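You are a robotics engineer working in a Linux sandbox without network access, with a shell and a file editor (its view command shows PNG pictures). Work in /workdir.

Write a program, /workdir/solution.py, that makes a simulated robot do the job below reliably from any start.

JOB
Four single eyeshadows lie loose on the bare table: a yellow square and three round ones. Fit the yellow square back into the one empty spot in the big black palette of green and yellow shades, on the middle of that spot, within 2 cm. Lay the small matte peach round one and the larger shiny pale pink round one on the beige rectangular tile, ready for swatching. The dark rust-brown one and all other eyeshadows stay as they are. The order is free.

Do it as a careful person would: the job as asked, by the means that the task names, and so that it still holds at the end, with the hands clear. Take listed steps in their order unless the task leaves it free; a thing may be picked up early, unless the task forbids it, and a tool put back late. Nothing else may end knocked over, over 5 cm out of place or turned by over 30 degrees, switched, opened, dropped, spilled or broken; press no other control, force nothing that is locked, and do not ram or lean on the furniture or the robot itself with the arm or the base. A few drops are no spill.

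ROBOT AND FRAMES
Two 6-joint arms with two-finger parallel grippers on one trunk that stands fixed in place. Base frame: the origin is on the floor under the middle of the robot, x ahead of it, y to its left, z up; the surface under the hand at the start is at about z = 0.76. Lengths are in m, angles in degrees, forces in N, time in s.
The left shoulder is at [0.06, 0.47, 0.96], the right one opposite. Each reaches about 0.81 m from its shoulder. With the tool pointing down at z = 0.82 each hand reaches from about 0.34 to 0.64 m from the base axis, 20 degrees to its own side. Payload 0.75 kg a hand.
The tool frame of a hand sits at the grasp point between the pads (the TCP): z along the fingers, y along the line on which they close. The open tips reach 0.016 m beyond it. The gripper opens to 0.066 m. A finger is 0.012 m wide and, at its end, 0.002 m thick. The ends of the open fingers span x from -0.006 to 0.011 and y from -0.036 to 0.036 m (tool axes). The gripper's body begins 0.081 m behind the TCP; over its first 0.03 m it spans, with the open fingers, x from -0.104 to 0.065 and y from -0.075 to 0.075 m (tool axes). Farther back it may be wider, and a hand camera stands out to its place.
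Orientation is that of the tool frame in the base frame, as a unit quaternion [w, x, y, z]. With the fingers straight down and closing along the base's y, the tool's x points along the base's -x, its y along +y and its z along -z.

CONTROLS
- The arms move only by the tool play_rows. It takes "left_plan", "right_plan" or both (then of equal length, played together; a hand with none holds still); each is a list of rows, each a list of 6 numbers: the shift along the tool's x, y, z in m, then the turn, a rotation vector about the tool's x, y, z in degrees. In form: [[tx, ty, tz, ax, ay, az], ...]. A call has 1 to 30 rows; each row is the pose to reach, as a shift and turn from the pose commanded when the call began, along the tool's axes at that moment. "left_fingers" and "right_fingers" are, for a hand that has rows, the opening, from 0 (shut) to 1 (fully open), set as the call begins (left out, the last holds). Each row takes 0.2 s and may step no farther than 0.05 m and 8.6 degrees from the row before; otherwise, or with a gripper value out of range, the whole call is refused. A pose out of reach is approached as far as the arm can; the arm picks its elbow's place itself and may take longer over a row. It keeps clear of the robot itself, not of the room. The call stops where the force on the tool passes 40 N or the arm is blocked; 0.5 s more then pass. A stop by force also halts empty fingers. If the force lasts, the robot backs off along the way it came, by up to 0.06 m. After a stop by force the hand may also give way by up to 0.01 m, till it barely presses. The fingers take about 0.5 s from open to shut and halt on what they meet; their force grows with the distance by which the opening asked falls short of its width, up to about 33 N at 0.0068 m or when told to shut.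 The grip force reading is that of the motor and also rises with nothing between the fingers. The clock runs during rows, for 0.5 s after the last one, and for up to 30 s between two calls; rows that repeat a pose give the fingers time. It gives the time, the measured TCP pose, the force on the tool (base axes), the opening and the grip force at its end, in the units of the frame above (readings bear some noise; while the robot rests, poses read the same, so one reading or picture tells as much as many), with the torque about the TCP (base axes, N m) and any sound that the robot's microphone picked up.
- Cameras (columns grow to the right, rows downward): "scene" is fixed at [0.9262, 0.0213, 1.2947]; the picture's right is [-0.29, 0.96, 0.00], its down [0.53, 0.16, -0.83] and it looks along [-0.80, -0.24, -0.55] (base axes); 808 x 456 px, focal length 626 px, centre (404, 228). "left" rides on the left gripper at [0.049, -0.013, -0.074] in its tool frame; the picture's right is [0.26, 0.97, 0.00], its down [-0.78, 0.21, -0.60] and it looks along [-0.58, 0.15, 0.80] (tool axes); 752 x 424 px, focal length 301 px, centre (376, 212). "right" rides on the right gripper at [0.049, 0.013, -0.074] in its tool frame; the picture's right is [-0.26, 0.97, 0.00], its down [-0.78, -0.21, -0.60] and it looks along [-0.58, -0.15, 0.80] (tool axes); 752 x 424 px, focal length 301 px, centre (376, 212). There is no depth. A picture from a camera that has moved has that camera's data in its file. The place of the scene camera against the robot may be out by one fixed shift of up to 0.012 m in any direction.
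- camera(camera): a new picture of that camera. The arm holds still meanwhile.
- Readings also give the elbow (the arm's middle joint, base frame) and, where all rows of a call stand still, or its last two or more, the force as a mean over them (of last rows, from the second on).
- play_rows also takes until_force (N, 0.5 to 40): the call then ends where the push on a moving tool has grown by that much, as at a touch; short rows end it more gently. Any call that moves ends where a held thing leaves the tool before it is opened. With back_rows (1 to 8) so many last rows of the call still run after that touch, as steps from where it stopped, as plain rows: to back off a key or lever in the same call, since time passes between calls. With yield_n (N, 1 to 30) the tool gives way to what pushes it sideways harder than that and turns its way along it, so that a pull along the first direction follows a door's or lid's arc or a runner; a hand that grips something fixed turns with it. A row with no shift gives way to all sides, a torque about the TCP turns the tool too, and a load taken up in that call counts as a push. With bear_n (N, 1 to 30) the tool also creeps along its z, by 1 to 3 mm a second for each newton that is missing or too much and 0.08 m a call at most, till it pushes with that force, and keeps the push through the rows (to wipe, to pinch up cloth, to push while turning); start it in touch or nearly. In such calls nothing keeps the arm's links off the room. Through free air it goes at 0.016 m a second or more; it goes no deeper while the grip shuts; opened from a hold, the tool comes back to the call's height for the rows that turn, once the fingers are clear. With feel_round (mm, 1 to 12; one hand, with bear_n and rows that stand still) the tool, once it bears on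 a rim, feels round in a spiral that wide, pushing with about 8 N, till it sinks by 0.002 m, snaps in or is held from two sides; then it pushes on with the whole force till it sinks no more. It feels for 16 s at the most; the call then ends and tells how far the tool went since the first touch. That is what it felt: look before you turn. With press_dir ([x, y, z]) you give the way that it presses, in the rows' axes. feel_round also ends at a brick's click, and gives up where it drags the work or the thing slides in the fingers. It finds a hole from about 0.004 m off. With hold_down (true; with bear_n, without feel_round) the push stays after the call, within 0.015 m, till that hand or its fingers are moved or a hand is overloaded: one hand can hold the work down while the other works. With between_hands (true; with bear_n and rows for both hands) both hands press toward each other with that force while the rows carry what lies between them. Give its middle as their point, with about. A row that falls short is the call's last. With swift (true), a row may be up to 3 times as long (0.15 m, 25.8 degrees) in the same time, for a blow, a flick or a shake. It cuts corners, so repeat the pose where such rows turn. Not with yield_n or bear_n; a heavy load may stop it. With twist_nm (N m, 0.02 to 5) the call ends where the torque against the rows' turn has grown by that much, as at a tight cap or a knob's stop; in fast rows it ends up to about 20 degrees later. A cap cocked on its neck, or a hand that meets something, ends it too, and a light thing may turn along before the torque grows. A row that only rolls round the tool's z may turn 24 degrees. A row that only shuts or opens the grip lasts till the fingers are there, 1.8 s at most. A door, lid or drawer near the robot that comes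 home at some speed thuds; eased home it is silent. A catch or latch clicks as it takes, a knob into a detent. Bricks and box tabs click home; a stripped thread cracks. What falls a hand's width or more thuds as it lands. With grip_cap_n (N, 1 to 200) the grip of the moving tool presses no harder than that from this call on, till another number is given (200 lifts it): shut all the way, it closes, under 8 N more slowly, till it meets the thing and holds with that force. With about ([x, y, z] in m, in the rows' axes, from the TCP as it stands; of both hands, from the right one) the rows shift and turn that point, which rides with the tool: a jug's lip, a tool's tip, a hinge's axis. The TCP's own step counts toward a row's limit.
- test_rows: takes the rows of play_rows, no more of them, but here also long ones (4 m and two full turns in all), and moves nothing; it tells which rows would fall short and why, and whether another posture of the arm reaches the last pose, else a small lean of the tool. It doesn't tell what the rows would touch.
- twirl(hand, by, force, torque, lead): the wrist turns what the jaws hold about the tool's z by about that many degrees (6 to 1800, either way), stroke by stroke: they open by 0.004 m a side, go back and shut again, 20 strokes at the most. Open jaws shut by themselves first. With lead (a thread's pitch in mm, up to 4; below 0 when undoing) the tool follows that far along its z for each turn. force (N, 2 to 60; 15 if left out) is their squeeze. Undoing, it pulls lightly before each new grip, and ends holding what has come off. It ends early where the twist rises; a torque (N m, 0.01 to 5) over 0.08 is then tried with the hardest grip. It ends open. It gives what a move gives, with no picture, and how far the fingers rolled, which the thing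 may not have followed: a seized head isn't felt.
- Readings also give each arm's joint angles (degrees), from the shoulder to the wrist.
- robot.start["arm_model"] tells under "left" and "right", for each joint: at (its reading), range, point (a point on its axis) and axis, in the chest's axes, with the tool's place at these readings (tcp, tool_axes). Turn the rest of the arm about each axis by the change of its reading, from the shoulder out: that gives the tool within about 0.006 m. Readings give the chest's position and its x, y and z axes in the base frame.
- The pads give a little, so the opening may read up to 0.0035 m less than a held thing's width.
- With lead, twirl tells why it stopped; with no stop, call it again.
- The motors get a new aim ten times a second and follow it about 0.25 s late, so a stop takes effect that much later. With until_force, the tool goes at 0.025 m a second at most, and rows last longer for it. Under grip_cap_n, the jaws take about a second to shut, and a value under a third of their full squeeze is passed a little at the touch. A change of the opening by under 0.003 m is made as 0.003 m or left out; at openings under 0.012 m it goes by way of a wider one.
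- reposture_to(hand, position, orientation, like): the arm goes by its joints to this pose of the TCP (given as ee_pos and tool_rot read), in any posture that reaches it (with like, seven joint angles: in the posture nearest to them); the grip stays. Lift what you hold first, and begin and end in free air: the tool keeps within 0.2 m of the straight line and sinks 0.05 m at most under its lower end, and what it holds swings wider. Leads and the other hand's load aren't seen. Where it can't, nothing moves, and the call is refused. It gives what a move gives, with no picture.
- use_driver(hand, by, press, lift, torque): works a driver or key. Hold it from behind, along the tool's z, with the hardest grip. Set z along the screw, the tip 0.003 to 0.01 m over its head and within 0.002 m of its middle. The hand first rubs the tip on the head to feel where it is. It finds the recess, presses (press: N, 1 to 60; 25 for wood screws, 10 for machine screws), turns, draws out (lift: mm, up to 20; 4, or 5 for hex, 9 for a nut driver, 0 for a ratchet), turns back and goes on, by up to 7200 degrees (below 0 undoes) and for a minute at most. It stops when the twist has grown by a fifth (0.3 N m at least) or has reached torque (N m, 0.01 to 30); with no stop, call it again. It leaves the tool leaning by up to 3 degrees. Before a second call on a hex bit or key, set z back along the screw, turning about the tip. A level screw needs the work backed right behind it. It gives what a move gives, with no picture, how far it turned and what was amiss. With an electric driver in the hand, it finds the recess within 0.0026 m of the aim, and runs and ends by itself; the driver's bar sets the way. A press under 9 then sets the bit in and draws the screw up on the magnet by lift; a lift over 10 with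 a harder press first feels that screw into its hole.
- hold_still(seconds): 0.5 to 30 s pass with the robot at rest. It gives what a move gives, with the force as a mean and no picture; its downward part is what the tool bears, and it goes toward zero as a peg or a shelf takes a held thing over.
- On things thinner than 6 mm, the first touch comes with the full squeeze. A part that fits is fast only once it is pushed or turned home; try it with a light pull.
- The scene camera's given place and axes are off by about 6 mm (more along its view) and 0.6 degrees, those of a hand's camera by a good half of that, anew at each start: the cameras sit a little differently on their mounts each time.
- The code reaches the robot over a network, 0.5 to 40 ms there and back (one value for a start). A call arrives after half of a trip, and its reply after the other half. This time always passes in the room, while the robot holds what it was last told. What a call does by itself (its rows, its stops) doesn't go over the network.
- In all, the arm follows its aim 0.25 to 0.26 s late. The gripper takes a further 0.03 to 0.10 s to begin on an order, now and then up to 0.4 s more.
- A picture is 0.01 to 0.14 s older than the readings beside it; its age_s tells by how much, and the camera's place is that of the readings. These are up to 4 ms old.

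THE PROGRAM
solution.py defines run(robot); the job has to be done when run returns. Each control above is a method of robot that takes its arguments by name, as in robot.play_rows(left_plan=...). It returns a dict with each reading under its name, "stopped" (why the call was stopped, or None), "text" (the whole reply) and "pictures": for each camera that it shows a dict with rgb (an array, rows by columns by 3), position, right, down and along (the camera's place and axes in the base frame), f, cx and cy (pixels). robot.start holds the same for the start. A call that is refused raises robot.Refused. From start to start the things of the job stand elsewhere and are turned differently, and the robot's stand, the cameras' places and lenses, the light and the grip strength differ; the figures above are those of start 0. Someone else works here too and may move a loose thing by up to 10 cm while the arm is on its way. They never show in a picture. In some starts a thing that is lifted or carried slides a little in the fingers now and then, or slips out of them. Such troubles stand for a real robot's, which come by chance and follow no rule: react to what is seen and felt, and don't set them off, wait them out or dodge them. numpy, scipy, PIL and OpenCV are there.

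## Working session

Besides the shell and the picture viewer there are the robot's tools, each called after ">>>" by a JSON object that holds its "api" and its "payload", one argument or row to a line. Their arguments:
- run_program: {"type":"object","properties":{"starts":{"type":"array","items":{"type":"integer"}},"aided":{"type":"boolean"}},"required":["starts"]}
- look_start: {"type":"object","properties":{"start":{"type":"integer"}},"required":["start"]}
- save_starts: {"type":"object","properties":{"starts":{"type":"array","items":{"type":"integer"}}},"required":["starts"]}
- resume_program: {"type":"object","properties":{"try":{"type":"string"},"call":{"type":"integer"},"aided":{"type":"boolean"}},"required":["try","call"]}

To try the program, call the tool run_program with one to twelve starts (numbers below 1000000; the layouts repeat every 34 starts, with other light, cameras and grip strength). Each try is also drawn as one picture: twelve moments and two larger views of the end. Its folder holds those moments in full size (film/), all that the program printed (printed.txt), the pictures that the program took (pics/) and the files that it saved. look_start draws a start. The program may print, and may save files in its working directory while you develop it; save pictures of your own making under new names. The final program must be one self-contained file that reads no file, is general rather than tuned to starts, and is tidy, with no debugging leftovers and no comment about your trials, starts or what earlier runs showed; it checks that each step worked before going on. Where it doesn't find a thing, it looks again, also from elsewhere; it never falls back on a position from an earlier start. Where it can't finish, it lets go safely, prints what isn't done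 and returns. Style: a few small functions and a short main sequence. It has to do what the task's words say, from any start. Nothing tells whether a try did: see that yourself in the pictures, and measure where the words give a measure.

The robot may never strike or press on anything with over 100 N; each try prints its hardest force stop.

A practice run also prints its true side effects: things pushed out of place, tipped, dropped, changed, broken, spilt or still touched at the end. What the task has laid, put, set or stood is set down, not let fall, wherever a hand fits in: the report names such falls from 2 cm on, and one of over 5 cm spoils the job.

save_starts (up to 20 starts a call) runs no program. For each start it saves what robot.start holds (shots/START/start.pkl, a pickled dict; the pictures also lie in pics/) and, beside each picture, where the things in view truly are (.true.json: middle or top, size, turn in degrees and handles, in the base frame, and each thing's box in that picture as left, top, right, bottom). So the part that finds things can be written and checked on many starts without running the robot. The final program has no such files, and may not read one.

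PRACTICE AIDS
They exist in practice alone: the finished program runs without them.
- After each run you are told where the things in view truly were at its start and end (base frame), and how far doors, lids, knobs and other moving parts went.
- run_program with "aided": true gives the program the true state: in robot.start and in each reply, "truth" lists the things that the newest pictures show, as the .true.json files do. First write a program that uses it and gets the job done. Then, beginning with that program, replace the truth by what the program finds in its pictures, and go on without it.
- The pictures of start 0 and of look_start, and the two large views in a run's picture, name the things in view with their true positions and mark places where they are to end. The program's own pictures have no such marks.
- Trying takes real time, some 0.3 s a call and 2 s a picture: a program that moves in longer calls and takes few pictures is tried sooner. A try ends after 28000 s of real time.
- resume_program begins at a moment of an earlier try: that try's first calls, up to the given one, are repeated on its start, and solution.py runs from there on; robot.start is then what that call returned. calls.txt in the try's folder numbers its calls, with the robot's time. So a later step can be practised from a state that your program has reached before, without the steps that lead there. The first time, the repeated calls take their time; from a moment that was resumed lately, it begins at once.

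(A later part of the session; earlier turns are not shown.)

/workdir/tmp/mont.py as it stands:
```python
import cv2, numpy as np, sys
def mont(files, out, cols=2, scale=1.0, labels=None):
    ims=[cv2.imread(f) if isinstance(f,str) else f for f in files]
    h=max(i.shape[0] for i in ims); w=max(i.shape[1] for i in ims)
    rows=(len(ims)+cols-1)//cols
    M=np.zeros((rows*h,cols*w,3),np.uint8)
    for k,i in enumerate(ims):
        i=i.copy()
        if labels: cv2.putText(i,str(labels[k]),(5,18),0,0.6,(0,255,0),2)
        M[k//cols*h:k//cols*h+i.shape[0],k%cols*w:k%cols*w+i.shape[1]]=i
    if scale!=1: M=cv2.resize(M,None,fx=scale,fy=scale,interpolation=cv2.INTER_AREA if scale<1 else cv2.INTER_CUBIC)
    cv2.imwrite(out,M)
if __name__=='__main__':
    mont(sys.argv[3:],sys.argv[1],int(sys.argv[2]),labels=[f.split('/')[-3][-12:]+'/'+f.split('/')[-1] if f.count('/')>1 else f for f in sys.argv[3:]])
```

```bash
cd /workdir; sed -n 320,700p src/main.py
```

```text
    """How far ahead the green and yellow pans begin, and the barest place among them."""
    rgb, seen, xy = view.plan(WORK_AREA, PALETTE_TOP, 0.002)
    red, green, blue = np.moveaxis(rgb, -1, 0)
    mask = seen & (green > np.maximum(blue, (red + blue) / 2 + 15)) & (green > 0.75 * red)
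    mask = cv2.morphologyEx((mask & (green > 1.45 * np.minimum(red, blue))).astype(np.uint8), cv2.MORPH_OPEN, disc(5))
    if mask.sum() < 600:
        return None
    labels = cv2.connectedComponents(cv2.dilate(mask, disc(9)))[1]
    field = cv2.morphologyEx(mask * (labels == np.bincount(labels[mask > 0]).argmax()), cv2.MORPH_CLOSE, disc(31))
    inner = cv2.erode(field, disc(13)) > 0
    return (xy[field > 0][:, 0].min(), xy[inner][bareness(rgb, seen, 13)[inner].argmin()]) if inner.any() else None


def palette_pans(view, centre):
    """The round pans of the palette near this place, and the correction that they give the view."""
    pans, total = np.zeros((0, 3)), np.zeros(3)
    for _ in range(2):
        circles = trace(view, around(centre, 0.07), PALETTE_TOP, False, 0.6)
        pans, correction = fit_pans(view, circles, False, PALETTE_TOP)
        total += correction
    return pans, total


def room(place, yaw, pans):
    """What a square pan at this place leaves free toward the nearest of the round pans."""
    return box_distance(pans[:, :2] - place[..., None, :], 0, yaw, RADIUS).min(-1) - RADIUS


def find_gap(view, pans):
    """The roomiest pose (x, y, yaw) for a square in the bare spot that the round pans ring, or None."""
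    if len(pans) < 6:
        return None
    rgb, seen, xy = view.plan(np.array([pans[:, :2].min(0), pans[:, :2].max(0)]), PALETTE_TOP, 0.001)
    distances = length(xy[:, :, None] - pans[:, :2])
    free = seen & (distances.min(-1) > 2 * RADIUS + 0.001) & ((distances < 0.04).sum(-1) > 4)
    bare = bareness(rgb, seen, 19)
    if not free.any() or bare[free].min() > 0.6 * np.median(bare[distances.min(-1) < 0.003]):
        return None
    places = xy[free][bare[free].argmin()] + np.mgrid[-24:25, -24:25].reshape(2, -1).T * 0.00025
    yaw = max(np.radians(np.arange(-45, 45)), key=lambda angle: room(places, angle, pans).max())
    return np.r_[places[room(places, yaw, pans).argmax()], yaw]


def ringed(gap, pans):
    """Whether the pans that were found close all round the gap."""
    angles = np.sort([bearing(pan - gap) for pan in pans if length(pan[:2] - gap[:2]) < 0.04])
    return np.diff(np.r_[angles, angles[0] + 2 * np.pi]).max() < 1.4


def match_tile(view, tile):
    """Brings the tile's pose up to date, from as much of it as the fingers leave in view."""
    rgb, seen, xy = view.plan(around(tile.xy, 0.11), TILE_TOP, 0.002)
    warm = cv2.morphologyEx(warmth(rgb) * (seen & (rgb[..., 0] >= rgb[..., 2])), cv2.MORPH_OPEN, disc(3))
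    bright = warm > max(0.4 * cv2.erode(warm, disc(11)).max(), 30)
    evidence = np.where(bright, 1, -1).astype(np.float32) * seen
    grid, best = np.moveaxis(np.mgrid[-32:33, -32:33], 0, -1) * 0.002, (-np.inf, None)
    for swing in np.radians(np.arange(-14, 15, 2)):
        fit = cv2.filter2D(evidence, -1, np.float32(box_distance(grid, 0, tile.yaw + swing, TILE_SIZE / 2) < 0))
        fit -= 500 * length(xy - tile.xy) + 30 * abs(swing) + 1e4 * (length(xy - tile.xy) > 0.05)
        if fit.max() > best[0]:
            best = fit.max(), Thing("tile", xy.reshape(-1, 2)[fit.argmax()], tile.yaw + swing)
    outside = best[1].distance(xy)
    inner, outer = seen & (outside < -0.004), seen & (outside > 0.006) & (outside < 0.016)
    note("tile", best[0], best[1], inner.sum(), outer.sum(), bright[inner].mean(), bright[outer].mean())
    if inner.sum() < 200 or outer.sum() < 100 or bright[inner].mean() < 0.88 or bright[outer].mean() > 0.25:
        raise Setback("the tile is not where it was")
    tile.xy, tile.yaw = best[1].xy, best[1].yaw


# ---------------------------------------------------------------- arms

def finger_edges(opening):
    """The straight edges of the fingers' outline in the tool frame: start, end and the way out."""
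    edges = []
    for side in (-1, 1):
        near, far, back = (np.array([x, side * (opening / 2 + y), TIP[2]])
                           for x, y in ((0.0048, 0), (-0.0048, 0), (0.0048, 0.0018)))
        edges += [(near, far, [0, -side, 0]),
                  (far, far + [-0.0123, side * 0.0036, -0.035], [0, -side, 0]),
                  (back, back + [0.004, side * 0.0075, -0.018], [1, 0, 0])]
    return np.array(edges)


class Arm:
    """One arm. Its poses are those of the fingertips, corrected by what its camera has seen."""

    MOUNTS = np.stack(np.meshgrid(*[np.linspace(-0.008, 0.008, 27)] * 3), -1).reshape(-1, 3)

    def __init__(self, robot, side):
        self.robot, self.side = robot, side
        model, chest = robot.start["arm_model"][side], np.array(robot.start["chest position"])
        self.rest = np.radians(model["at"])[JOINTS]
        self.points = np.array(model["point"])[JOINTS] + chest
        self.spindles = np.array(model["axis"])[JOINTS]
        self.rest_pose = model["tcp"] + chest, Rotation.from_matrix(np.transpose(model["tool_axes"])).as_matrix()
        self.shoulder = self.points[1]
        self.tilt = np.eye(3)               # true against read orientation, turning with the shoulder
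        self.offset = np.zeros(3)           # true against read position
        self.mount_votes = -0.5 * (length(self.MOUNTS) / 0.01) ** 2
        self.sag = SAG.copy()
        self.heading, self.lean, self.gripping = 0.0, 0.0, False
        self.read(robot.start)
        self.command = self.joints.copy()
        self.study_fingers(View(robot.start["pictures"][side]))

    def forward(self, joints):
        """The TCP's position and axes at these joint angles, and their Jacobian."""
        axes, shift, spindles, points = np.eye(3), np.zeros(3), [], []
        for point, spindle, angle in zip(self.points, self.spindles, joints - self.rest):
            spindles.append(axes @ spindle)
            points.append(axes @ point + shift)
            axes = axes @ turn(spindle * angle)
            shift = points[-1] - axes @ point
        position = axes @ self.rest_pose[0] + shift
        return position, axes @ self.rest_pose[1], np.c_[np.cross(spindles, position - points), spindles].T

    def inverse(self, position, axes, joints):
        for _ in range(20):
            reached, turned, jacobian = self.forward(joints)
            error = np.r_[position - reached, turn_between(turned, axes)]
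            if length(error) < 1e-5:
                break
            joints = joints + np.linalg.solve(jacobian.T @ jacobian + 1e-5 * np.eye(6), jacobian.T @ error)
        return joints

    def read(self, reply):
        self.tcp = np.array(reply[self.side + "_ee_pos"])
        self.tool = Rotation.from_quat(np.roll(reply[self.side + "_tool_rot"], -1)).as_matrix()
        self.opening = reply[self.side + "_width"]
        self.joints = self.inverse(self.tcp, self.tool, np.radians(reply[self.side + "_joint angles"])[JOINTS])

    def facing(self, place):
        return bearing(place[:2] - self.shoulder[:2])

    def distance(self, place):
        return length(place[..., :2] - self.shoulder[:2])

    def tilt_at(self, place):
        swing = turn([0, 0, self.facing(place)])
        return swing @ self.tilt @ swing.T

    @property
    def axes(self):
        return self.tilt_at(self.tcp) @ self.tool

    @property
    def tip(self):
        return self.tcp + self.offset + self.axes @ TIP

    def correct(self, correction):
        tip, swing = self.tip, turn([0, 0, self.facing(self.tcp)])
        self.tilt = swing.T @ turn([correction[0], correction[1], 0]) @ swing @ self.tilt
        self.offset += tip + [0, 0, correction[2]] - self.tip

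    def lean_for(self, tip, heading):
        """The least lean along the heading with which the fingertips get there."""
        for lean in np.radians(np.arange(0, 40)):
            fingers = self.tilt_at(tip).T @ hand_axes(heading, lean)[:, 2]
            if length(tip - self.offset - HAND_LENGTH * fingers - self.shoulder) < ARM_SPAN:
                return lean
        return np.inf

    def play(self, commands, opening):
        """Plays these joint angles as rows, with rows between those that lie too far apart."""
        if opening is not None:
            self.gripping = opening == 0
        fingers = {} if opening is None else {self.side + "_fingers": opening / FULL_OPENING}
        steps = [self.command]
        for command in commands:
            twist = self.forward(steps[-1])[2] @ (command - steps[-1])
            count = int(max(length(twist[:3]) / 0.045, length(twist[3:]) / 0.13)) + 1
            steps += list(np.linspace(steps[-1], command, count + 1)[1:])
        for first in range(1, len(steps), 30):
            position, axes, _ = self.forward(self.command)
            rows = [np.r_[(p - position) @ axes, np.degrees(turn_between(axes, a) @ axes)].tolist()
                    for p, a, _ in map(self.forward, steps[first:first + 30])]
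            reply = self.robot.play_rows(**{self.side + "_plan": rows}, **fingers, grip_cap_n=GRIP_FORCE)
            self.read(reply)
            self.command = self.joints if reply["stopped"] else steps[first + len(rows) - 1]
            if reply["stopped"]:
                raise Setback(reply["stopped"])

    def move(self, tip, heading, lean=0.0, opening=None, step=0.025, touching=False):
        """Takes the fingertips along a straight line, leading each joint by its friction."""
        lean = max(lean, self.lean_for(tip, heading))
        if np.isinf(lean):
            raise Setback("out of reach")
        self.heading, self.lean, axes = heading, lean, hand_axes(heading, lean)
        shift = tip - axes @ TIP - self.offset - self.tcp
        swing = turn_between(self.tool, self.tilt_at(tip).T @ axes)
        count = int(max(length(shift) / step, length(swing) / 0.08)) + 1
        path = [self.joints]
        for part in np.arange(1, count + 1) / count:
            path.append(self.inverse(self.tcp + part * shift, turn(part * swing) @ self.tool, path[-1]))
        lead = FRICTION * np.clip(np.diff(path, axis=0) * count / np.radians(0.1), -1, 1)
        commands = list(path[1:] + self.sag + lead)
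        self.play(commands + commands[-1:], opening)
        if not touching:
            self.sag += 0.4 * (path[-1] - self.joints)
        note("move", self.side, tip, np.degrees([heading, lean]), "err", 1e3 * (self.tip - tip), "w", self.opening)

    def set_fingers(self, opening):
        self.play([self.command] * 5, opening)
        note("fingers", self.side, opening, self.opening)

    def study_fingers(self, view):
        """Each picture votes for the places of the camera from which the fingers' edges fit it."""
        shade = np.log(cv2.GaussianBlur(view.rgb.mean(2), (0, 0), 1.0) + 20)
        for start, end, outward in finger_edges(self.opening):
            points = self.tcp + np.linspace(start, end, 10) @ self.tool.T
            ends = view.project(points[[0, -1]])
            across = direction(bearing(ends[1] - ends[0]) + np.pi / 2)
            across *= 1.5 * np.sign(across @ (view.project(points[0] + 0.001 * self.tool @ outward) - ends[0]))
            pixels = view.project(points - (self.MOUNTS @ self.tool.T)[:, None])
            rise = sample(shade, pixels + across) - sample(shade, pixels - across)
            self.mount_votes += np.tanh(rise / 0.25).clip(-0.2, 1).sum(1)

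    def look(self, past_pan=False):
        view = View(self.robot.camera(camera=self.side)["pictures"][self.side])
        if self.opening > 2 * RADIUS + 0.006:
            self.study_fingers(view)
        weights = np.exp((self.mount_votes - self.mount_votes.max()) / 2)
        mount = self.tool @ (weights @ self.MOUNTS) / weights.sum()
        tilt = self.tilt_at(self.tcp)
        view.position = self.tcp + self.offset + tilt @ (view.position + mount - self.tcp)
        view.axes, view.pivot = tilt @ view.axes, self.tip
        for part in FINGER_PARTS:
            for side in (-1, 1):
                view.hide(self.tip + (part + [0, self.opening / 2, 0]) * [1, side, 1] @ self.axes.T, 2)
        if past_pan:
            view.hide(self.tip + HELD_PAN @ self.axes.T, 2)
        note("look", self.side, view, 1e3 * self.tool.T @ mount)
        return view

    def rise(self, z, opening=None):
        self.move(np.r_[self.tip[:2], z], self.heading, self.lean, opening)

    def travel(self, tip, heading, lean=0.0):
        """Takes the empty hand there, wide open, over whatever lies on the table."""
        if self.tip[2] < TABLE + 0.035:
            self.rise(TABLE + 0.04)
        self.move(tip, heading, lean, FULL_OPENING, step=0.035)

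    def touch_down(self, xy, z, low_enough=0.0):
        """Lowers the hand in short steps to a surface at about height z, till it sinks no more."""
        for goal in z - np.arange(0.001, 0.014, 0.002):
            before = self.tip[2]
            self.move(np.r_[xy, goal], self.heading, self.lean, step=0.004, touching=True)
            if self.tip[2] < low_enough or self.tip[2] > max(before - 0.0007, goal + 0.002):
                return
        raise Setback("nothing under the hand")

    def hover(self, tip):
        """Creeps down to this place, which is just over things that must not be touched."""
        self.move(tip + [0, 0, 0.002], self.heading, self.lean, step=0.004)
        for _ in range(5):
            if abs(self.tip[2] - tip[2]) > 0.0005:
                self.move(np.r_[self.tip[:2], tip[2]], self.heading, self.lean, touching=True)

    @property
    def holding(self):
        return self.gripping and 0.0225 < self.opening < 0.027

    def park(self):
        place = np.array([0.32, 0.62 * np.sign(self.shoulder[1]), TABLE + 0.22])
        if length(self.tip - place) > 0.03:
            self.travel(place, 0.0)


# ---------------------------------------------------------------- the table

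class Table:
    """The arms, and what lies loose in front of the palettes, as last seen."""

    PLACES = np.mgrid[0.24:0.47:0.01, -0.46:0.22:0.01].reshape(2, -1).T

    def __init__(self, robot):
        self.robot = robot
        self.arms = [Arm(robot, side) for side in ("right", "left")]
        self.things, self.front, self.hollow, self.gap, self.rust_limit = [], None, None, None, None
        self.scene_error = np.zeros(2)

    def take(self, arm):
        """Gives this arm the table to itself."""
        for other in self.arms:
            if other is not arm:
                other.park()
        return arm

    def nearest(self, place):
        return self.take(min(self.arms, key=lambda arm: arm.distance(place)))

    def enter(self, view):
        """Adds what this picture shows, but for round pans that lie on the tile."""
        if self.front is None:
            self.front, self.hollow = find_palette(view) or (None, None)
        self.things += [thing for thing in spot(view, WORK_AREA) if all(
            thing.kind != known.kind or length(thing.xy - known.xy) > 0.025 for known in self.things)]
        tiles = self.of_kind("tile")
        self.things = [thing for thing in self.things if thing.xy[0] < (self.front or np.inf)
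                       and not any(thing.kind == "round" and tile.distance(thing.xy) < 0 for tile in tiles)]
        shades = sorted(pan.paleness for pan in self.of_kind("round"))
        if self.rust_limit is None and len(shades) == 3:
            self.rust_limit = (shades[0] + shades[1]) / 2
        note("survey", view, self.front, self.hollow, self.things)

    def survey(self):
        self.take(None)
        view = View(self.robot.camera(camera="scene")["pictures"]["scene"])
        view.position[:2] -= self.scene_error
        self.things = []
        self.enter(view)

    def align(self, gap):
        """Takes the scene camera's error from where a hand has found the gap."""
        self.gap, change = gap, self.hollow - gap.pose[:2]
        if length(change) < 0.035:
            self.scene_error, self.front, self.hollow = self.scene_error + change, self.front - change[0], gap.pose[:2]
            for thing in self.things:
                thing.xy = thing.xy - change

    def search(self, finder, name):
        """What the finder makes of the things seen, with looks by the hands' cameras till that is something."""
        for place in np.array([[0.40, -0.36], [0.28, -0.36], [0.28, -0.12], [0.40, -0.12], [0.40, 0.12], [0.28, 0.12]]):
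            if self.front and finder():
                break
            arm = self.nearest(place)
            arm.travel(np.r_[place, TABLE + 0.16], 0.0)
            self.enter(arm.look())
        if not (self.front and finder()):
            raise Setback(name + " was not found")
        return finder()[0]

    def of_kind(self, kind):
        return [thing for thing in self.things if thing.kind == kind]

    def pale_rounds(self):
        pale = [pan for pan in self.of_kind("round") if pan.paleness > (self.rust_limit or np.inf)]
        return sorted(pale, key=lambda pan: pan.paleness)

    def clearances(self, places, pan=None):
        """How far these places are from the palettes and from each loose thing but this pan."""
        return np.array([thing.distance(places) for thing in self.things if thing is not pan]
                        + [self.front - 0.012 - places[..., 0]])


# ---------------------------------------------------------------- handling a pan

def recognise(view, table, pan):
    """This pan in a hand's picture, told by its shape, its colour and how its neighbours lie."""
    seen = spot(view, around(pan.xy, 0.15))
    others = [thing for thing in table.things if thing is not pan]

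    def support(candidate):
        shift = candidate.xy - pan.xy
        return sum(a.kind == b.kind and length(a.xy - b.xy - shift) < 0.012 for a in seen for b in others) - length(shift)

    found = max((thing for thing in seen if thing.kind == pan.kind and length(thing.xy - pan.xy) < 0.05),
                key=support, default=None)
    note("recognise", pan, seen)
    if found is None:
        raise Setback("the pan is not where it was")
    rust_near = any(thing.kind == "round" and length(thing.xy - pan.xy) < 0.08 for thing in others)
    if pan.kind == "round" and found.paleness < (0.5 if rust_near and support(found) < 0 else 0.38):
        raise Setback("that may be the rust pan")
    return found


def choose_heading(arm, table, pan):
    """The heading at which the fingers have room beside the pan and the arm needs little lean."""
    facing = arm.facing(pan.xy)
    turns = np.arange(-6, 7) * np.pi / 12
    if pan.kind == "square":
        turns = wrap(pan.yaw - facing + np.array([0, np.pi / 2]), np.pi)

    def cost(heading):
        corners = np.array([[x, y * (GRIP_OPENING / 2 + 0.003)] for x in (-0.006, 0.006) for y in (-1, 1)])
        free = table.clearances(pan.xy + corners @ turn([0, 0, -heading])[:2, :2], pan).min()
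        return abs(heading - facing) + 6 * arm.lean_for(np.r_[pan.xy, TABLE - 0.01], heading) - 300 * min(free, 0.006)

    return min(facing + turns, key=cost)
```

```bash
cd /workdir; for s in 2 8 19; do echo == $s; grep -E "SETBACK|INJECT|seated|under|truth|survey| gap |sight" runs/010_start$s/log.txt | cut -c1-190 | head -70; done
```

```text
== 2
           truth  lemon matte [0.389, -0.237, 0.762] -97.0
           truth  peach matte [0.283, -0.09, 0.762] -30.0
           truth swatch tile [0.378, -0.051, 0.763] 174.0
           truth mon metallic [0.274, -0.293, 0.762] -104.0
  3    7.1 survey view 0.4880 [ 0.528 -0.308] [tile(0.3737,-0.0579,84,1.00) square(0.3861,-0.2462,-7,0.52) round(0.3065,-0.2180,-32,0.37) round(0.2795,-0.0955,0,0.62) round(0.2700,-0.3030,-2
  5   11.4 gap [ 0.532  -0.2905  0.0698] <12> [ 0.0206  0.0355 -0.0011]
  7   13.2 gap [ 0.5344 -0.292   0.1396] <14> [0.0013 0.0015 0.0003]
           truth  lemon matte [0.453, -0.246, 0.762] -97.0
           truth  lemon matte [0.454, -0.247, 0.762] -97.0
 11   18.0 SETBACK the pan is not where it was
           truth  lemon matte [0.455, -0.247, 0.762] -97.0
 14   22.8 survey view 0.4944 [ 0.5344 -0.292 ] [tile(0.3799,-0.0418,84,1.00) square(0.4596,-0.2400,-7,0.53) round(0.3127,-0.2022,-17,0.37) round(0.2855,-0.0795,5,0.62) round(0.2760,-0.2870,
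 16   27.0 gap [ 0.5336 -0.2914  0.1396] <15> [-0.0006 -0.0005 -0.0024]
 18   29.1 gap [ 0.5344 -0.2924  0.1047] <14> [-0.0009  0.0016  0.0008]
 26   36.3 under -1.2491 -0.0609 0.7596 0.7600 0.7635
           truth  lemon matte [0.455, -0.249, 0.762] -98.0
           truth  lemon matte [0.454, -0.249, 0.786] -97.0
           truth  lemon matte [0.482, -0.285, 0.788] -105.0
           truth  lemon matte [0.482, -0.285, 0.773] -105.0
 30   44.0 INJECT square [-0.0476  0.0082]
 30   44.0 SETBACK injected
 33   48.3 survey view 0.4944 [ 0.5344 -0.2924] [tile(0.3799,-0.0424,84,1.00) round(0.3130,-0.2030,-20,0.38) round(0.2855,-0.0805,-22,0.62) round(0.2760,-0.2880,-27,0.57) square(0.4823,-0.29
 35   52.5 gap [ 0.5335 -0.291   0.1396] <14> [ 0.001  -0.0006 -0.0009]
 37   54.4 gap [ 0.5344 -0.2922  0.1396] <14> [-0.0006  0.0006  0.0007]
 45   61.6 under -1.4129 0.1630 0.7600 0.7600 0.7635
           truth  lemon matte [0.483, -0.284, 0.773] -105.0
           truth  lemon matte [0.482, -0.285, 0.8] -105.0
           truth  lemon matte [0.485, -0.297, 0.787] -81.0
           truth  lemon matte [0.485, -0.297, 0.773] -81.0
 49   69.2 INJECT square [-0.0434 -0.0012]
 49   69.2 SETBACK injected
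 52   73.5 survey view 0.4944 [ 0.5344 -0.2922] [tile(0.3801,-0.0420,84,1.00) round(0.3130,-0.2030,-33,0.36) round(0.2855,-0.0795,-13,0.62) round(0.2760,-0.2875,-24,0.57) square(0.4859,-0.30
 54   77.6 gap [ 0.5258 -0.2929 -0.4014] <13> [ 0.001  -0.0017 -0.0004]
 56   79.5 gap [ 0.5259 -0.2934 -0.4014] <9> [-0.0019 -0.0012  0.0009]
 58   81.1 gap [ 0.526  -0.2951 -0.4014] <9> [-0.0006  0.002  -0.0007]
 60   82.8 gap None <7> [-0.0036 -0.0012 -0.    ]
 62   84.6 gap None <9> [-0.0006  0.001  -0.001 ]
 64   86.5 gap [ 0.5249 -0.2893 -0.4189] <8> [0.0061 0.0039 0.0006]
 66   88.2 gap [ 0.5261 -0.2925 -0.4014] <8> [ 0.0012 -0.0048  0.0008]
 68   89.8 gap [ 0.526  -0.295  -0.4014] <10> [-0.0029 -0.0014 -0.0003]
 70   91.4 gap [ 0.5235 -0.2973 -0.1745] <14> [ 0.0005  0.0005 -0.0003]
 72   93.8 gap [ 0.5253 -0.2938 -0.4014] <10> [0.001  0.0038 0.0004]
 74   95.4 gap [ 0.5255 -0.2951 -0.4014] <9> [ 0.0002 -0.0029 -0.0001]
 76   97.4 gap None <14> [-0.0014  0.0046 -0.    ]
 76   97.4 SETBACK no empty spot was found in the palette
 78  102.1 survey view 0.4944 [ 0.5344 -0.2922] [tile(0.3800,-0.0420,84,1.00) round(0.3130,-0.2025,-34,0.37) round(0.2855,-0.0795,-8,0.62) round(0.2760,-0.2875,-23,0.57) square(0.4859,-0.305
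 80  106.3 gap [ 0.5253 -0.2934 -0.4014] <13> [ 0.0029 -0.0045 -0.0003]
 82  108.2 gap [ 0.5255 -0.2935 -0.4014] <10> [-0.0027  0.0028  0.0006]
 84  109.8 gap [ 0.5258 -0.295  -0.4014] <9> [ 0.0001 -0.0028 -0.0003]
 86  111.5 gap None <7> [-0.0061 -0.0007 -0.0002]
 88  113.3 gap None <10> [ 0.0023  0.     -0.0008]
 90  115.0 gap [ 0.5251 -0.2893 -0.4014] <8> [0.0054 0.0021 0.0005]
 92  116.8 gap [ 0.5258 -0.2929 -0.4014] <8> [-0.001  -0.0021  0.0009]
 94  118.2 gap [ 0.5259 -0.2954 -0.4014] <9> [-0.0008  0.0004 -0.0002]
 96  119.8 gap [ 0.5235 -0.2973 -0.1745] <14> [ 0.0011 -0.0009 -0.0003]
 98  122.0 gap [ 0.5253 -0.2931 -0.4014] <10> [-0.0001  0.0011  0.0005]
100  123.7 gap [ 0.5259 -0.2947 -0.4014] <10> [-0.0005 -0.0002 -0.0003]
102  125.5 gap None <14> [-0.0003  0.0047 -0.0001]
102  125.5 SETBACK no empty spot was found in the palette
104  129.8 survey view 0.4944 [ 0.5344 -0.2922] [tile(0.3801,-0.0420,84,1.00) round(0.3130,-0.2030,-32,0.37) round(0.2855,-0.0795,-8,0.63) round(0.2760,-0.2875,-30,0.57) square(0.4858,-0.305
106  133.9 gap [ 0.5255 -0.2932 -0.4014] <13> [ 0.0019 -0.0042 -0.0001]
108  135.8 gap [ 0.5255 -0.2936 -0.4014] <11> [-0.0017 -0.      0.0004]
110  137.5 gap [ 0.5259 -0.2949 -0.4014] <9> [-0.0001 -0.     -0.0001]
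112  139.2 gap None <7> [-0.0048 -0.0027 -0.0004]
114  141.0 gap None <9> [-0.0001  0.0008 -0.0009]
116  142.6 gap [ 0.5252 -0.289  -0.4189] <8> [0.0071 0.0053 0.0005]
118  144.3 gap [ 0.5259 -0.2931 -0.4014] <8> [-0.0012 -0.002   0.0009]
120  145.9 gap [ 0.5258 -0.2952 -0.4014] <9> [ 0.0007 -0.0033 -0.0003]
122  147.5 gap [ 0.5239 -0.2971 -0.1745] <14> [-0.0015 -0.0005 -0.0002]
124  149.5 gap [ 0.5252 -0.2932 -0.4014] <10> [0.0008 0.003  0.0001]
== 8
           truth  lemon matte [0.335, -0.287, 0.762] -129.0
           truth  peach matte [0.439, -0.039, 0.762] -144.0
           truth swatch tile [0.389, -0.217, 0.763] 101.0
           truth mon metallic [0.315, -0.157, 0.762] -160.0
  3    7.2 survey view 0.5020 [ 0.542 -0.31 ] [round(0.4520,-0.0470,19,0.68) round(0.3280,-0.1655,-5,0.54) round(0.3225,-0.2190,17,0.38) tile(0.3986,-0.2291,10,1.00) square(0.3468,-0.2974,-4
  5   11.6 gap [ 0.534  -0.2937 -0.0175] <13> [-0.0165  0.0185 -0.002 ]
  7   13.4 gap [ 0.534  -0.2936 -0.0175] <13> [0.0001 0.0007 0.0004]
 15   22.1 under 1.1000 0.8154 0.7605 0.7600 0.7635
           truth  lemon matte [0.339, -0.291, 0.762] -129.0
           truth  lemon matte [0.338, -0.292, 0.789] -130.0
           truth  lemon matte [0.486, -0.291, 0.786] 179.0
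           truth  lemon matte [0.486, -0.291, 0.773] 179.0
 19   30.7 INJECT square [-0.0446  0.0051]
 19   30.7 SETBACK injected
 22   35.0 survey view 0.4940 [ 0.534  -0.2936] [round(0.4435,-0.0310,4,0.68) round(0.3200,-0.1490,-2,0.54) round(0.3145,-0.2030,-7,0.37) tile(0.3906,-0.2127,10,1.00) square(0.4815,-0.2995,-
 24   39.2 gap [ 0.5255 -0.2939 -0.5411] <13> [ 0.0003 -0.0042 -0.0008]
 26   41.0 gap [ 0.5256 -0.2941 -0.5411] <10> [0.001  0.003  0.0008]
 28   42.8 gap [ 0.5261 -0.2939 -0.5411] <10> [-0.0013 -0.0043 -0.0001]
 30   44.6 gap None <7> [-0.0105  0.0022 -0.0007]
 32   46.4 gap None <10> [ 0.0025 -0.0022 -0.0003]
 34   48.2 gap [ 0.5246 -0.2942 -0.5411] <9> [0.009  0.0079 0.0005]
 36   50.0 gap [ 0.5252 -0.2942 -0.5411] <10> [-0.0008 -0.0044  0.0001]
 38   51.7 gap [ 0.5257 -0.2938 -0.5411] <11> [-0.0003 -0.0013 -0.0001]
 40   53.4 gap [ 0.5233 -0.2925 -0.2967] <14> [-0.0026 -0.0022 -0.0005]
 42   55.5 gap [ 0.5252 -0.2941 -0.5411] <10> [0.0026 0.0046 0.0005]
 44   57.1 gap [ 0.5221 -0.2926 -0.2967] <9> [-0.0004 -0.0049 -0.0005]
 46   58.9 gap None <14> [-0.0015  0.0052  0.0004]
 46   58.9 SETBACK no empty spot was found in the palette
 48   63.2 survey view 0.4940 [ 0.534  -0.2936] [round(0.4435,-0.0310,4,0.68) round(0.3200,-0.1490,-2,0.55) round(0.3145,-0.2030,-5,0.37) tile(0.3905,-0.2126,10,1.00) square(0.4815,-0.2995,-
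 50   67.4 gap [ 0.5251 -0.2939 -0.5411] <12> [ 0.0031 -0.0045 -0.0005]
 52   69.2 gap [ 0.5252 -0.294  -0.5411] <10> [-0.0004  0.0032  0.0007]
 54   70.9 gap [ 0.5254 -0.294  -0.5411] <11> [-0.0013 -0.0024 -0.0002]
 56   72.8 gap [ 0.5297 -0.2943 -0.2967] <8> [-0.0032 -0.0019 -0.0005]
 58   74.6 gap [ 0.5252 -0.294  -0.5411] <11> [0.0044 0.0042 0.0006]
 60   76.3 gap [ 0.5257 -0.2938 -0.5411] <11> [-0.0006 -0.003  -0.0004]
 62   78.2 gap None <10> [-0.0044  0.0015 -0.0003]
 64   80.2 gap [ 0.5245 -0.2942 -0.5411] <9> [0.0055 0.0035 0.0003]
 66   82.0 gap [ 0.5251 -0.2941 -0.5411] <10> [-0.0006 -0.0026  0.0002]
 68   83.7 gap [ 0.5254 -0.294  -0.5411] <11> [-0.0009 -0.0005 -0.0001]
 70   85.4 gap [ 0.5231 -0.2921 -0.2967] <13> [-0.0026 -0.0031 -0.0001]
 72   87.5 gap [ 0.5252 -0.294  -0.5411] <9> [0.005  0.0038 0.0002]
 74   89.1 gap [ 0.5256 -0.2939 -0.5411] <11> [-0.002  -0.0027 -0.0002]
 76   91.0 gap None <13> [-0.0018  0.0051  0.0004]
 76   91.0 SETBACK no empty spot was found in the palette
 78   95.4 survey view 0.4940 [ 0.534  -0.2936] [round(0.4440,-0.0310,-9,0.68) round(0.3200,-0.1490,-3,0.55) round(0.3145,-0.2030,-11,0.37) tile(0.3905,-0.2127,10,1.00) square(0.4815,-0.2995
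 80   99.6 gap [ 0.5253 -0.2938 -0.5411] <12> [ 0.0021 -0.0039 -0.0002]
 82  101.5 gap [ 0.5254 -0.2942 -0.5411] <10> [-0.0001  0.002   0.0002]
 84  103.2 gap [ 0.5226 -0.2926 -0.2967] <9> [-0.0016 -0.0027 -0.0002]
 86  105.0 gap None <7> [-0.0076  0.0016 -0.0001]
 88  106.7 gap None <10> [ 0.0046 -0.0036 -0.0005]
 90  108.6 gap [ 0.5247 -0.2945 -0.5411] <9> [0.005  0.0081 0.0004]
 92  110.4 gap [ 0.5253 -0.294  -0.5411] <10> [ 0.0001 -0.0047  0.0002]
 94  112.2 gap [ 0.5221 -0.2922 -0.3142] <10> [-0.0019 -0.0014 -0.    ]
 96  113.9 gap [ 0.5239 -0.2926 -0.3142] <14> [-0.0024 -0.0012 -0.0003]
 98  116.0 gap [ 0.5253 -0.2939 -0.5411] <10> [0.0042 0.0028 0.0006]
100  117.7 gap [ 0.5256 -0.2941 -0.5411] <10> [-0.0021 -0.0029 -0.0001]
102  119.5 gap None <13> [-0.0006  0.0065 -0.0001]
102  119.5 SETBACK no empty spot was found in the palette
104  123.8 survey view 0.4940 [ 0.534  -0.2936] [round(0.4440,-0.0310,-6,0.68) round(0.3200,-0.1490,-1,0.54) round(0.3145,-0.2030,-5,0.37) tile(0.3906,-0.2125,10,1.00) square(0.4815,-0.2995,
106  128.0 gap [ 0.5252 -0.294  -0.5411] <12> [ 0.0026 -0.0028 -0.0002]
108  129.8 gap [ 0.5252 -0.2942 -0.5411] <10> [-0.0006  0.0003  0.0007]
110  131.6 gap [ 0.5255 -0.2939 -0.5411] <11> [-0.0001 -0.0018 -0.0004]
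112  133.6 gap None <7> [-0.0083 -0.0014 -0.0003]
114  135.3 gap None <10> [ 0.0048  0.0008 -0.0003]
116  137.1 gap [ 0.5245 -0.2942 -0.5411] <10> [0.004  0.0028 0.0002]
118  139.0 gap [ 0.5252 -0.2942 -0.5411] <10> [-0.0003 -0.0009  0.0003]
120  141.1 gap [ 0.5225 -0.2927 -0.2793] <10> [-0.0005 -0.0037 -0.0002]
122  142.8 gap [ 0.5235 -0.2925 -0.3316] <14> [-0.0023 -0.0005 -0.    ]
124  144.9 gap [ 0.525  -0.2939 -0.5411] <10> [0.0042 0.0035 0.0002]
126  146.6 gap [ 0.5227 -0.2928 -0.2967] <9> [-0.0029 -0.0042 -0.    ]
== 19
           truth  lemon matte [0.404, -0.248, 0.762] 163.0
           truth  peach matte [0.3, 0.038, 0.762] 146.0
           truth swatch tile [0.311, -0.093, 0.763] 61.0
           truth mon metallic [0.405, -0.383, 0.762] -175.0
  3    6.8 survey view 0.4820 [ 0.524 -0.296] [round(0.2922,0.0369,-16,0.58) tile(0.3033,-0.0938,150,1.00) round(0.3000,-0.2115,-1,0.34) square(0.3939,-0.2508,-18,0.57) round(0.3940,-0.3860,
  5   11.3 gap [ 0.5344 -0.2905  0.0698] <11> [ 0.0316  0.0554 -0.0006]
  7   13.0 gap [ 0.5351 -0.2917  0.0524] <13> [-0.0015  0.0001 -0.0003]
           truth  lemon matte [0.436, -0.193, 0.762] 163.0
 11   19.5 SETBACK the pan is not where it was
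           truth  lemon matte [0.445, -0.177, 0.762] 162.0
 14   25.0 survey view 0.4931 [ 0.5351 -0.2917] [round(0.3035,0.0415,-4,0.58) tile(0.3144,-0.0895,150,1.00) square(0.4465,-0.1760,-19,0.53) round(0.3115,-0.2075,1,0.34) round(0.4055,-0.3815,
 16   29.3 gap [ 0.535  -0.2906  0.0349] <14> [-0.0103  0.0016 -0.0023]
 18   31.2 gap [ 0.5352 -0.2916  0.0524] <13> [-0.0019  0.0025  0.0006]
 26   40.3 under 0.1136 1.3420 0.7605 0.7600 0.7635
           truth  lemon matte [0.446, -0.178, 0.762] 162.0
           truth  lemon matte [0.447, -0.177, 0.787] 162.0
           truth  lemon matte [0.428, -0.277, 0.791] 127.0
           truth  lemon matte [0.512, -0.292, 0.79] 93.0
           truth  lemon matte [0.512, -0.292, 0.769] 93.0
 31   51.2 INJECT square [-0.0192  0.0028]
 31   51.2 SETBACK injected
 34   55.5 survey view 0.4932 [ 0.5352 -0.2916] [round(0.3035,0.0415,-4,0.58) tile(0.3146,-0.0893,150,1.00) round(0.3115,-0.2075,-11,0.34) round(0.4053,-0.3814,-0,0.96)]
 36   60.0 sight 11 11 [-0.001  -0.0011 -0.0004] [ 0.0004 -0.0008] [0. 0.]
 36   60.0 seated [-18.1263   2.1727] 2.8711 1.5751 0.0278
 47   69.1 under -1.6190 0.6116 0.7670 0.7652 0.7688
           truth  lemon matte [0.512, -0.293, 0.769] 93.0
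           truth  lemon matte [0.511, -0.294, 0.789] 93.0
           truth  lemon matte [0.514, -0.301, 0.788] 74.0
           truth  lemon matte [0.514, -0.301, 0.769] 74.0
 51   76.0 INJECT square [-0.0154 -0.0074]
 51   76.0 SETBACK injected
 54   80.3 survey view 0.4932 [ 0.5352 -0.2916] [round(0.3035,0.0415,-4,0.57) tile(0.3146,-0.0893,150,1.00) round(0.3115,-0.2075,-11,0.34) round(0.4053,-0.3814,-14,0.96)]
 56   84.9 sight 11 1 [-0.0026  0.0049 -0.0001] [ 0.003  -0.0085] [0. 0.]
 56   84.9 SETBACK the pans about the gap are not as they were
 59   89.8 survey view 0.4932 [ 0.5352 -0.2916] [round(0.3035,0.0415,-4,0.57) tile(0.3146,-0.0893,150,1.00) round(0.3115,-0.2075,-11,0.34) round(0.4053,-0.3814,-14,0.96)]
 61   94.4 sight 10 1 [-0.0033  0.0052  0.0001] [ 0.0029 -0.0086] [0. 0.]
 61   94.4 SETBACK the pans about the gap are not as they were
 64   98.9 survey view 0.4932 [ 0.5352 -0.2916] [round(0.3035,0.0415,-4,0.57) tile(0.3146,-0.0893,150,1.00) round(0.3115,-0.2075,-5,0.34) round(0.4053,-0.3814,-14,0.96)]
 66  103.6 sight 11 1 [-0.0023  0.0048 -0.    ] [ 0.003  -0.0083] [0. 0.]
 66  103.6 SETBACK the pans about the gap are not as they were
 69  108.2 survey view 0.4932 [ 0.5352 -0.2916] [round(0.3035,0.0415,-4,0.57) tile(0.3145,-0.0893,150,1.00) round(0.3115,-0.2075,-11,0.34) round(0.4053,-0.3814,-0,0.96)]
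 71  112.8 sight 11 1 [-0.0015  0.0038 -0.0001] [ 0.0028 -0.0085] [0. 0.]
 71  112.8 SETBACK the pans about the gap are not as they were
 74  117.3 survey view 0.4932 [ 0.5352 -0.2916] [round(0.3035,0.0415,-4,0.57) tile(0.3146,-0.0893,150,1.00) round(0.3115,-0.2075,-11,0.34) round(0.4053,-0.3814,-14,0.96)]
 76  122.0 sight 10 1 [-0.0021  0.0051  0.0001] [ 0.0028 -0.0088] [0. 0.]
 76  122.0 SETBACK the pans about the gap are not as they were
 79  126.8 survey view 0.4932 [ 0.5352 -0.2916] [round(0.3035,0.0415,-4,0.57) tile(0.3146,-0.0893,150,1.00) round(0.3115,-0.2075,-5,0.34) round(0.4053,-0.3814,-14,0.96)]
 81  131.4 sight 10 1 [-0.0012  0.0038  0.    ] [ 0.003  -0.0083] [0. 0.]
 81  131.4 SETBACK the pans about the gap are not as they were
 84  136.0 survey view 0.4932 [ 0.5352 -0.2916] [round(0.3035,0.0415,-4,0.57) tile(0.3146,-0.0893,150,1.00) round(0.3115,-0.2075,4,0.34) round(0.4055,-0.3815,15,0.96)]
 86  140.6 sight 11 1 [-0.0015  0.0037 -0.    ] [ 0.0027 -0.0084] [0. 0.]
 86  140.6 SETBACK the pans about the gap are not as they were
```

```bash
cd /workdir; python tmp/rv.py 010_start8 7 26 010_start19 36 56; sed -n '/^ 3[6-9]\|^ 4[0-9]\|^ 5[0-6]/p' runs/010_start19/log.txt | cut -c1-200
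```

```text
 36   60.0 look right view [-1.8464 -2.4615  1.2223]
 36   60.0 trace [0.9459 0.9261 0.9109 0.8954 0.8384]
 36   60.0 trace [0.9467 0.9172 0.897  0.8743 0.8475]
 36   60.0 sight 11 11 [-0.001  -0.0011 -0.0004] [ 0.0004 -0.0008] [0. 0.]
 36   60.0 trace [0.9375 0.8649 0.7419 0.6815 0.6478]
 36   60.0 candidate [ 0.5167 -0.2896  0.0698] 241.8125 222.0 113.52539
 36   60.0 trace [0.9375 0.661  0.5494 0.4862 0.4661]
 36   60.0 fit [ 0.5167 -0.2896  0.7695] [[ 0.5171 -0.2894  0.1025]] [-0.0037 -0.0276  0.0004]
 36   60.0 seated [-18.1263   2.1727] 2.8711 1.5751 0.0278
 37   61.7 move right [ 0.5171 -0.2894  0.8091] [5.8711 0.    ] err [-2.2302  1.5406 -3.7302] w 0.0658 F [18.4, 6.6, -5.4]
 38   62.6 move right [ 0.5171 -0.2894  0.7961] [5.8711 0.    ] err [0.4255 0.7815 0.369 ] w 0.0510 F [2.7, 1.9, 5.5]
 39   62.6 look right view [-1.8462 -2.4615  1.2298]
 39   62.6 trace [0.9333 0.6462 0.5353 0.5126 0.4536]
 39   62.6 fit [ 0.5171 -0.2894  0.7691] [[ 0.5174 -0.289   0.1034]] [0.0007 0.0002 0.0007]
 40   63.8 move right [ 0.5174 -0.289   0.7774] [5.9259 0.    ] err [ 2.1942 -0.5332 -0.263 ] w 0.0419 F [1.5, 0.3, 5.5]
 41   63.8 look right view [-1.8463 -2.4615  1.2288]
 41   63.8 trace [0.9388 0.6197 0.5622 0.5014 0.4186]
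 41   63.8 fit [ 0.5174 -0.289   0.7684] [[ 0.5172 -0.2893  0.0991]] [ 0.0048 -0.0033 -0.0003]
 42   65.4 move right [ 0.5172 -0.2893  0.769 ] [5.9259 0.    ] err [ 0.1349  1.0103 -0.6845] w 0.0419 F [3.4, 1.9, 6.2]
 43   66.3 move right [ 0.5173 -0.2883  0.767 ] [5.9259 0.    ] err [ 0.8721 -0.4     0.6153] w 0.0419 F [-15.2, -7.4, 2.7]
 44   67.3 move right [ 0.5182 -0.2887  0.767 ] [5.9259 0.    ] err [ 0.104  -0.3625  0.9155] w 0.0419 F [-5.0, -1.5, 1.2]
 45   68.2 move right [ 0.5183 -0.2891  0.767 ] [5.9259 0.    ] err [0.2952 0.096  0.8153] w 0.0419 F [6.0, 2.5, 1.6]
 46   69.1 move right [ 0.5186 -0.289   0.767 ] [5.9259 0.    ] err [ 0.1659 -0.428   0.0154] w 0.0419 F [4.6, 1.8, 2.7]
 47   69.1 look right view [-1.8463 -2.4615  1.2277]
 47   69.1 trace [0.9366 0.5772 0.535  0.5123 0.4861]
 47   69.1 fit [ 0.5172 -0.2893  0.7687] [[ 0.5171 -0.289   0.1031]] [ 0.0024 -0.0001 -0.0001]
 47   69.1 under -1.6190 0.6116 0.7670 0.7652 0.7688
 48   71.7 fingers right 0 0.0250 F [-2.0, -0.2, 3.6]
 49   72.6 move right [ 0.5181 -0.2894  0.786 ] [5.9259 0.    ] err [-0.3252 -1.8365 -0.1554] w 0.0252 F [0.8, 0.7, -9.1]
 50   74.3 move right [ 0.5198 -0.299   0.786 ] [-12.7191   0.    ] err [ 0.1043  0.4158 -0.8386] w 0.0252 F [16.6, 7.6, -5.5]
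 51   76.0 fingers right 0.0400 0.0400 F [10.6, 4.9, -6.8]
 51   76.0 INJECT square [-0.0154 -0.0074]
 51   76.0 SETBACK injected
 52   77.2 move right [ 0.5199 -0.2989  0.82  ] [-12.7191   0.    ] err [-1.7734 -0.3873 -0.7384] w 0.0400 F [-0.2, -0.9, -8.5]
 53   80.3 move right [ 0.32 -0.62  0.98] [0. 0.] err [0.8846 1.7082 4.8637] w 0.0660 F [3.1, -1.2, -7.9]
 54   80.3 survey view 0.4932 [ 0.5352 -0.2916] [round(0.3035,0.0415,-4,0.57) tile(0.3146,-0.0893,150,1.00) round(0.3115,-0.2075,-11,0.34) round(0.4053,-0.3814,-14,0.96)]
 55   84.9 move right [ 0.5252 -0.2916  0.8075] [3. 0.] err [-0.0038  2.127  -1.438 ] w 0.0660 F [-16.3, -7.2, 2.0]
 56   84.9 look right view [-1.8462 -2.4615  1.2289]
 56   84.9 trace [0.9467 0.9257 0.8926 0.8815 0.8298]
 56   84.9 trace [0.9488 0.9155 0.8833 0.8793 0.8134]
 56   84.9 sight 11 1 [-0.0026  0.0049 -0.0001] [ 0.003  -0.0085] [0. 0.]
 56   84.9 SETBACK the pans about the gap are not as they were
```

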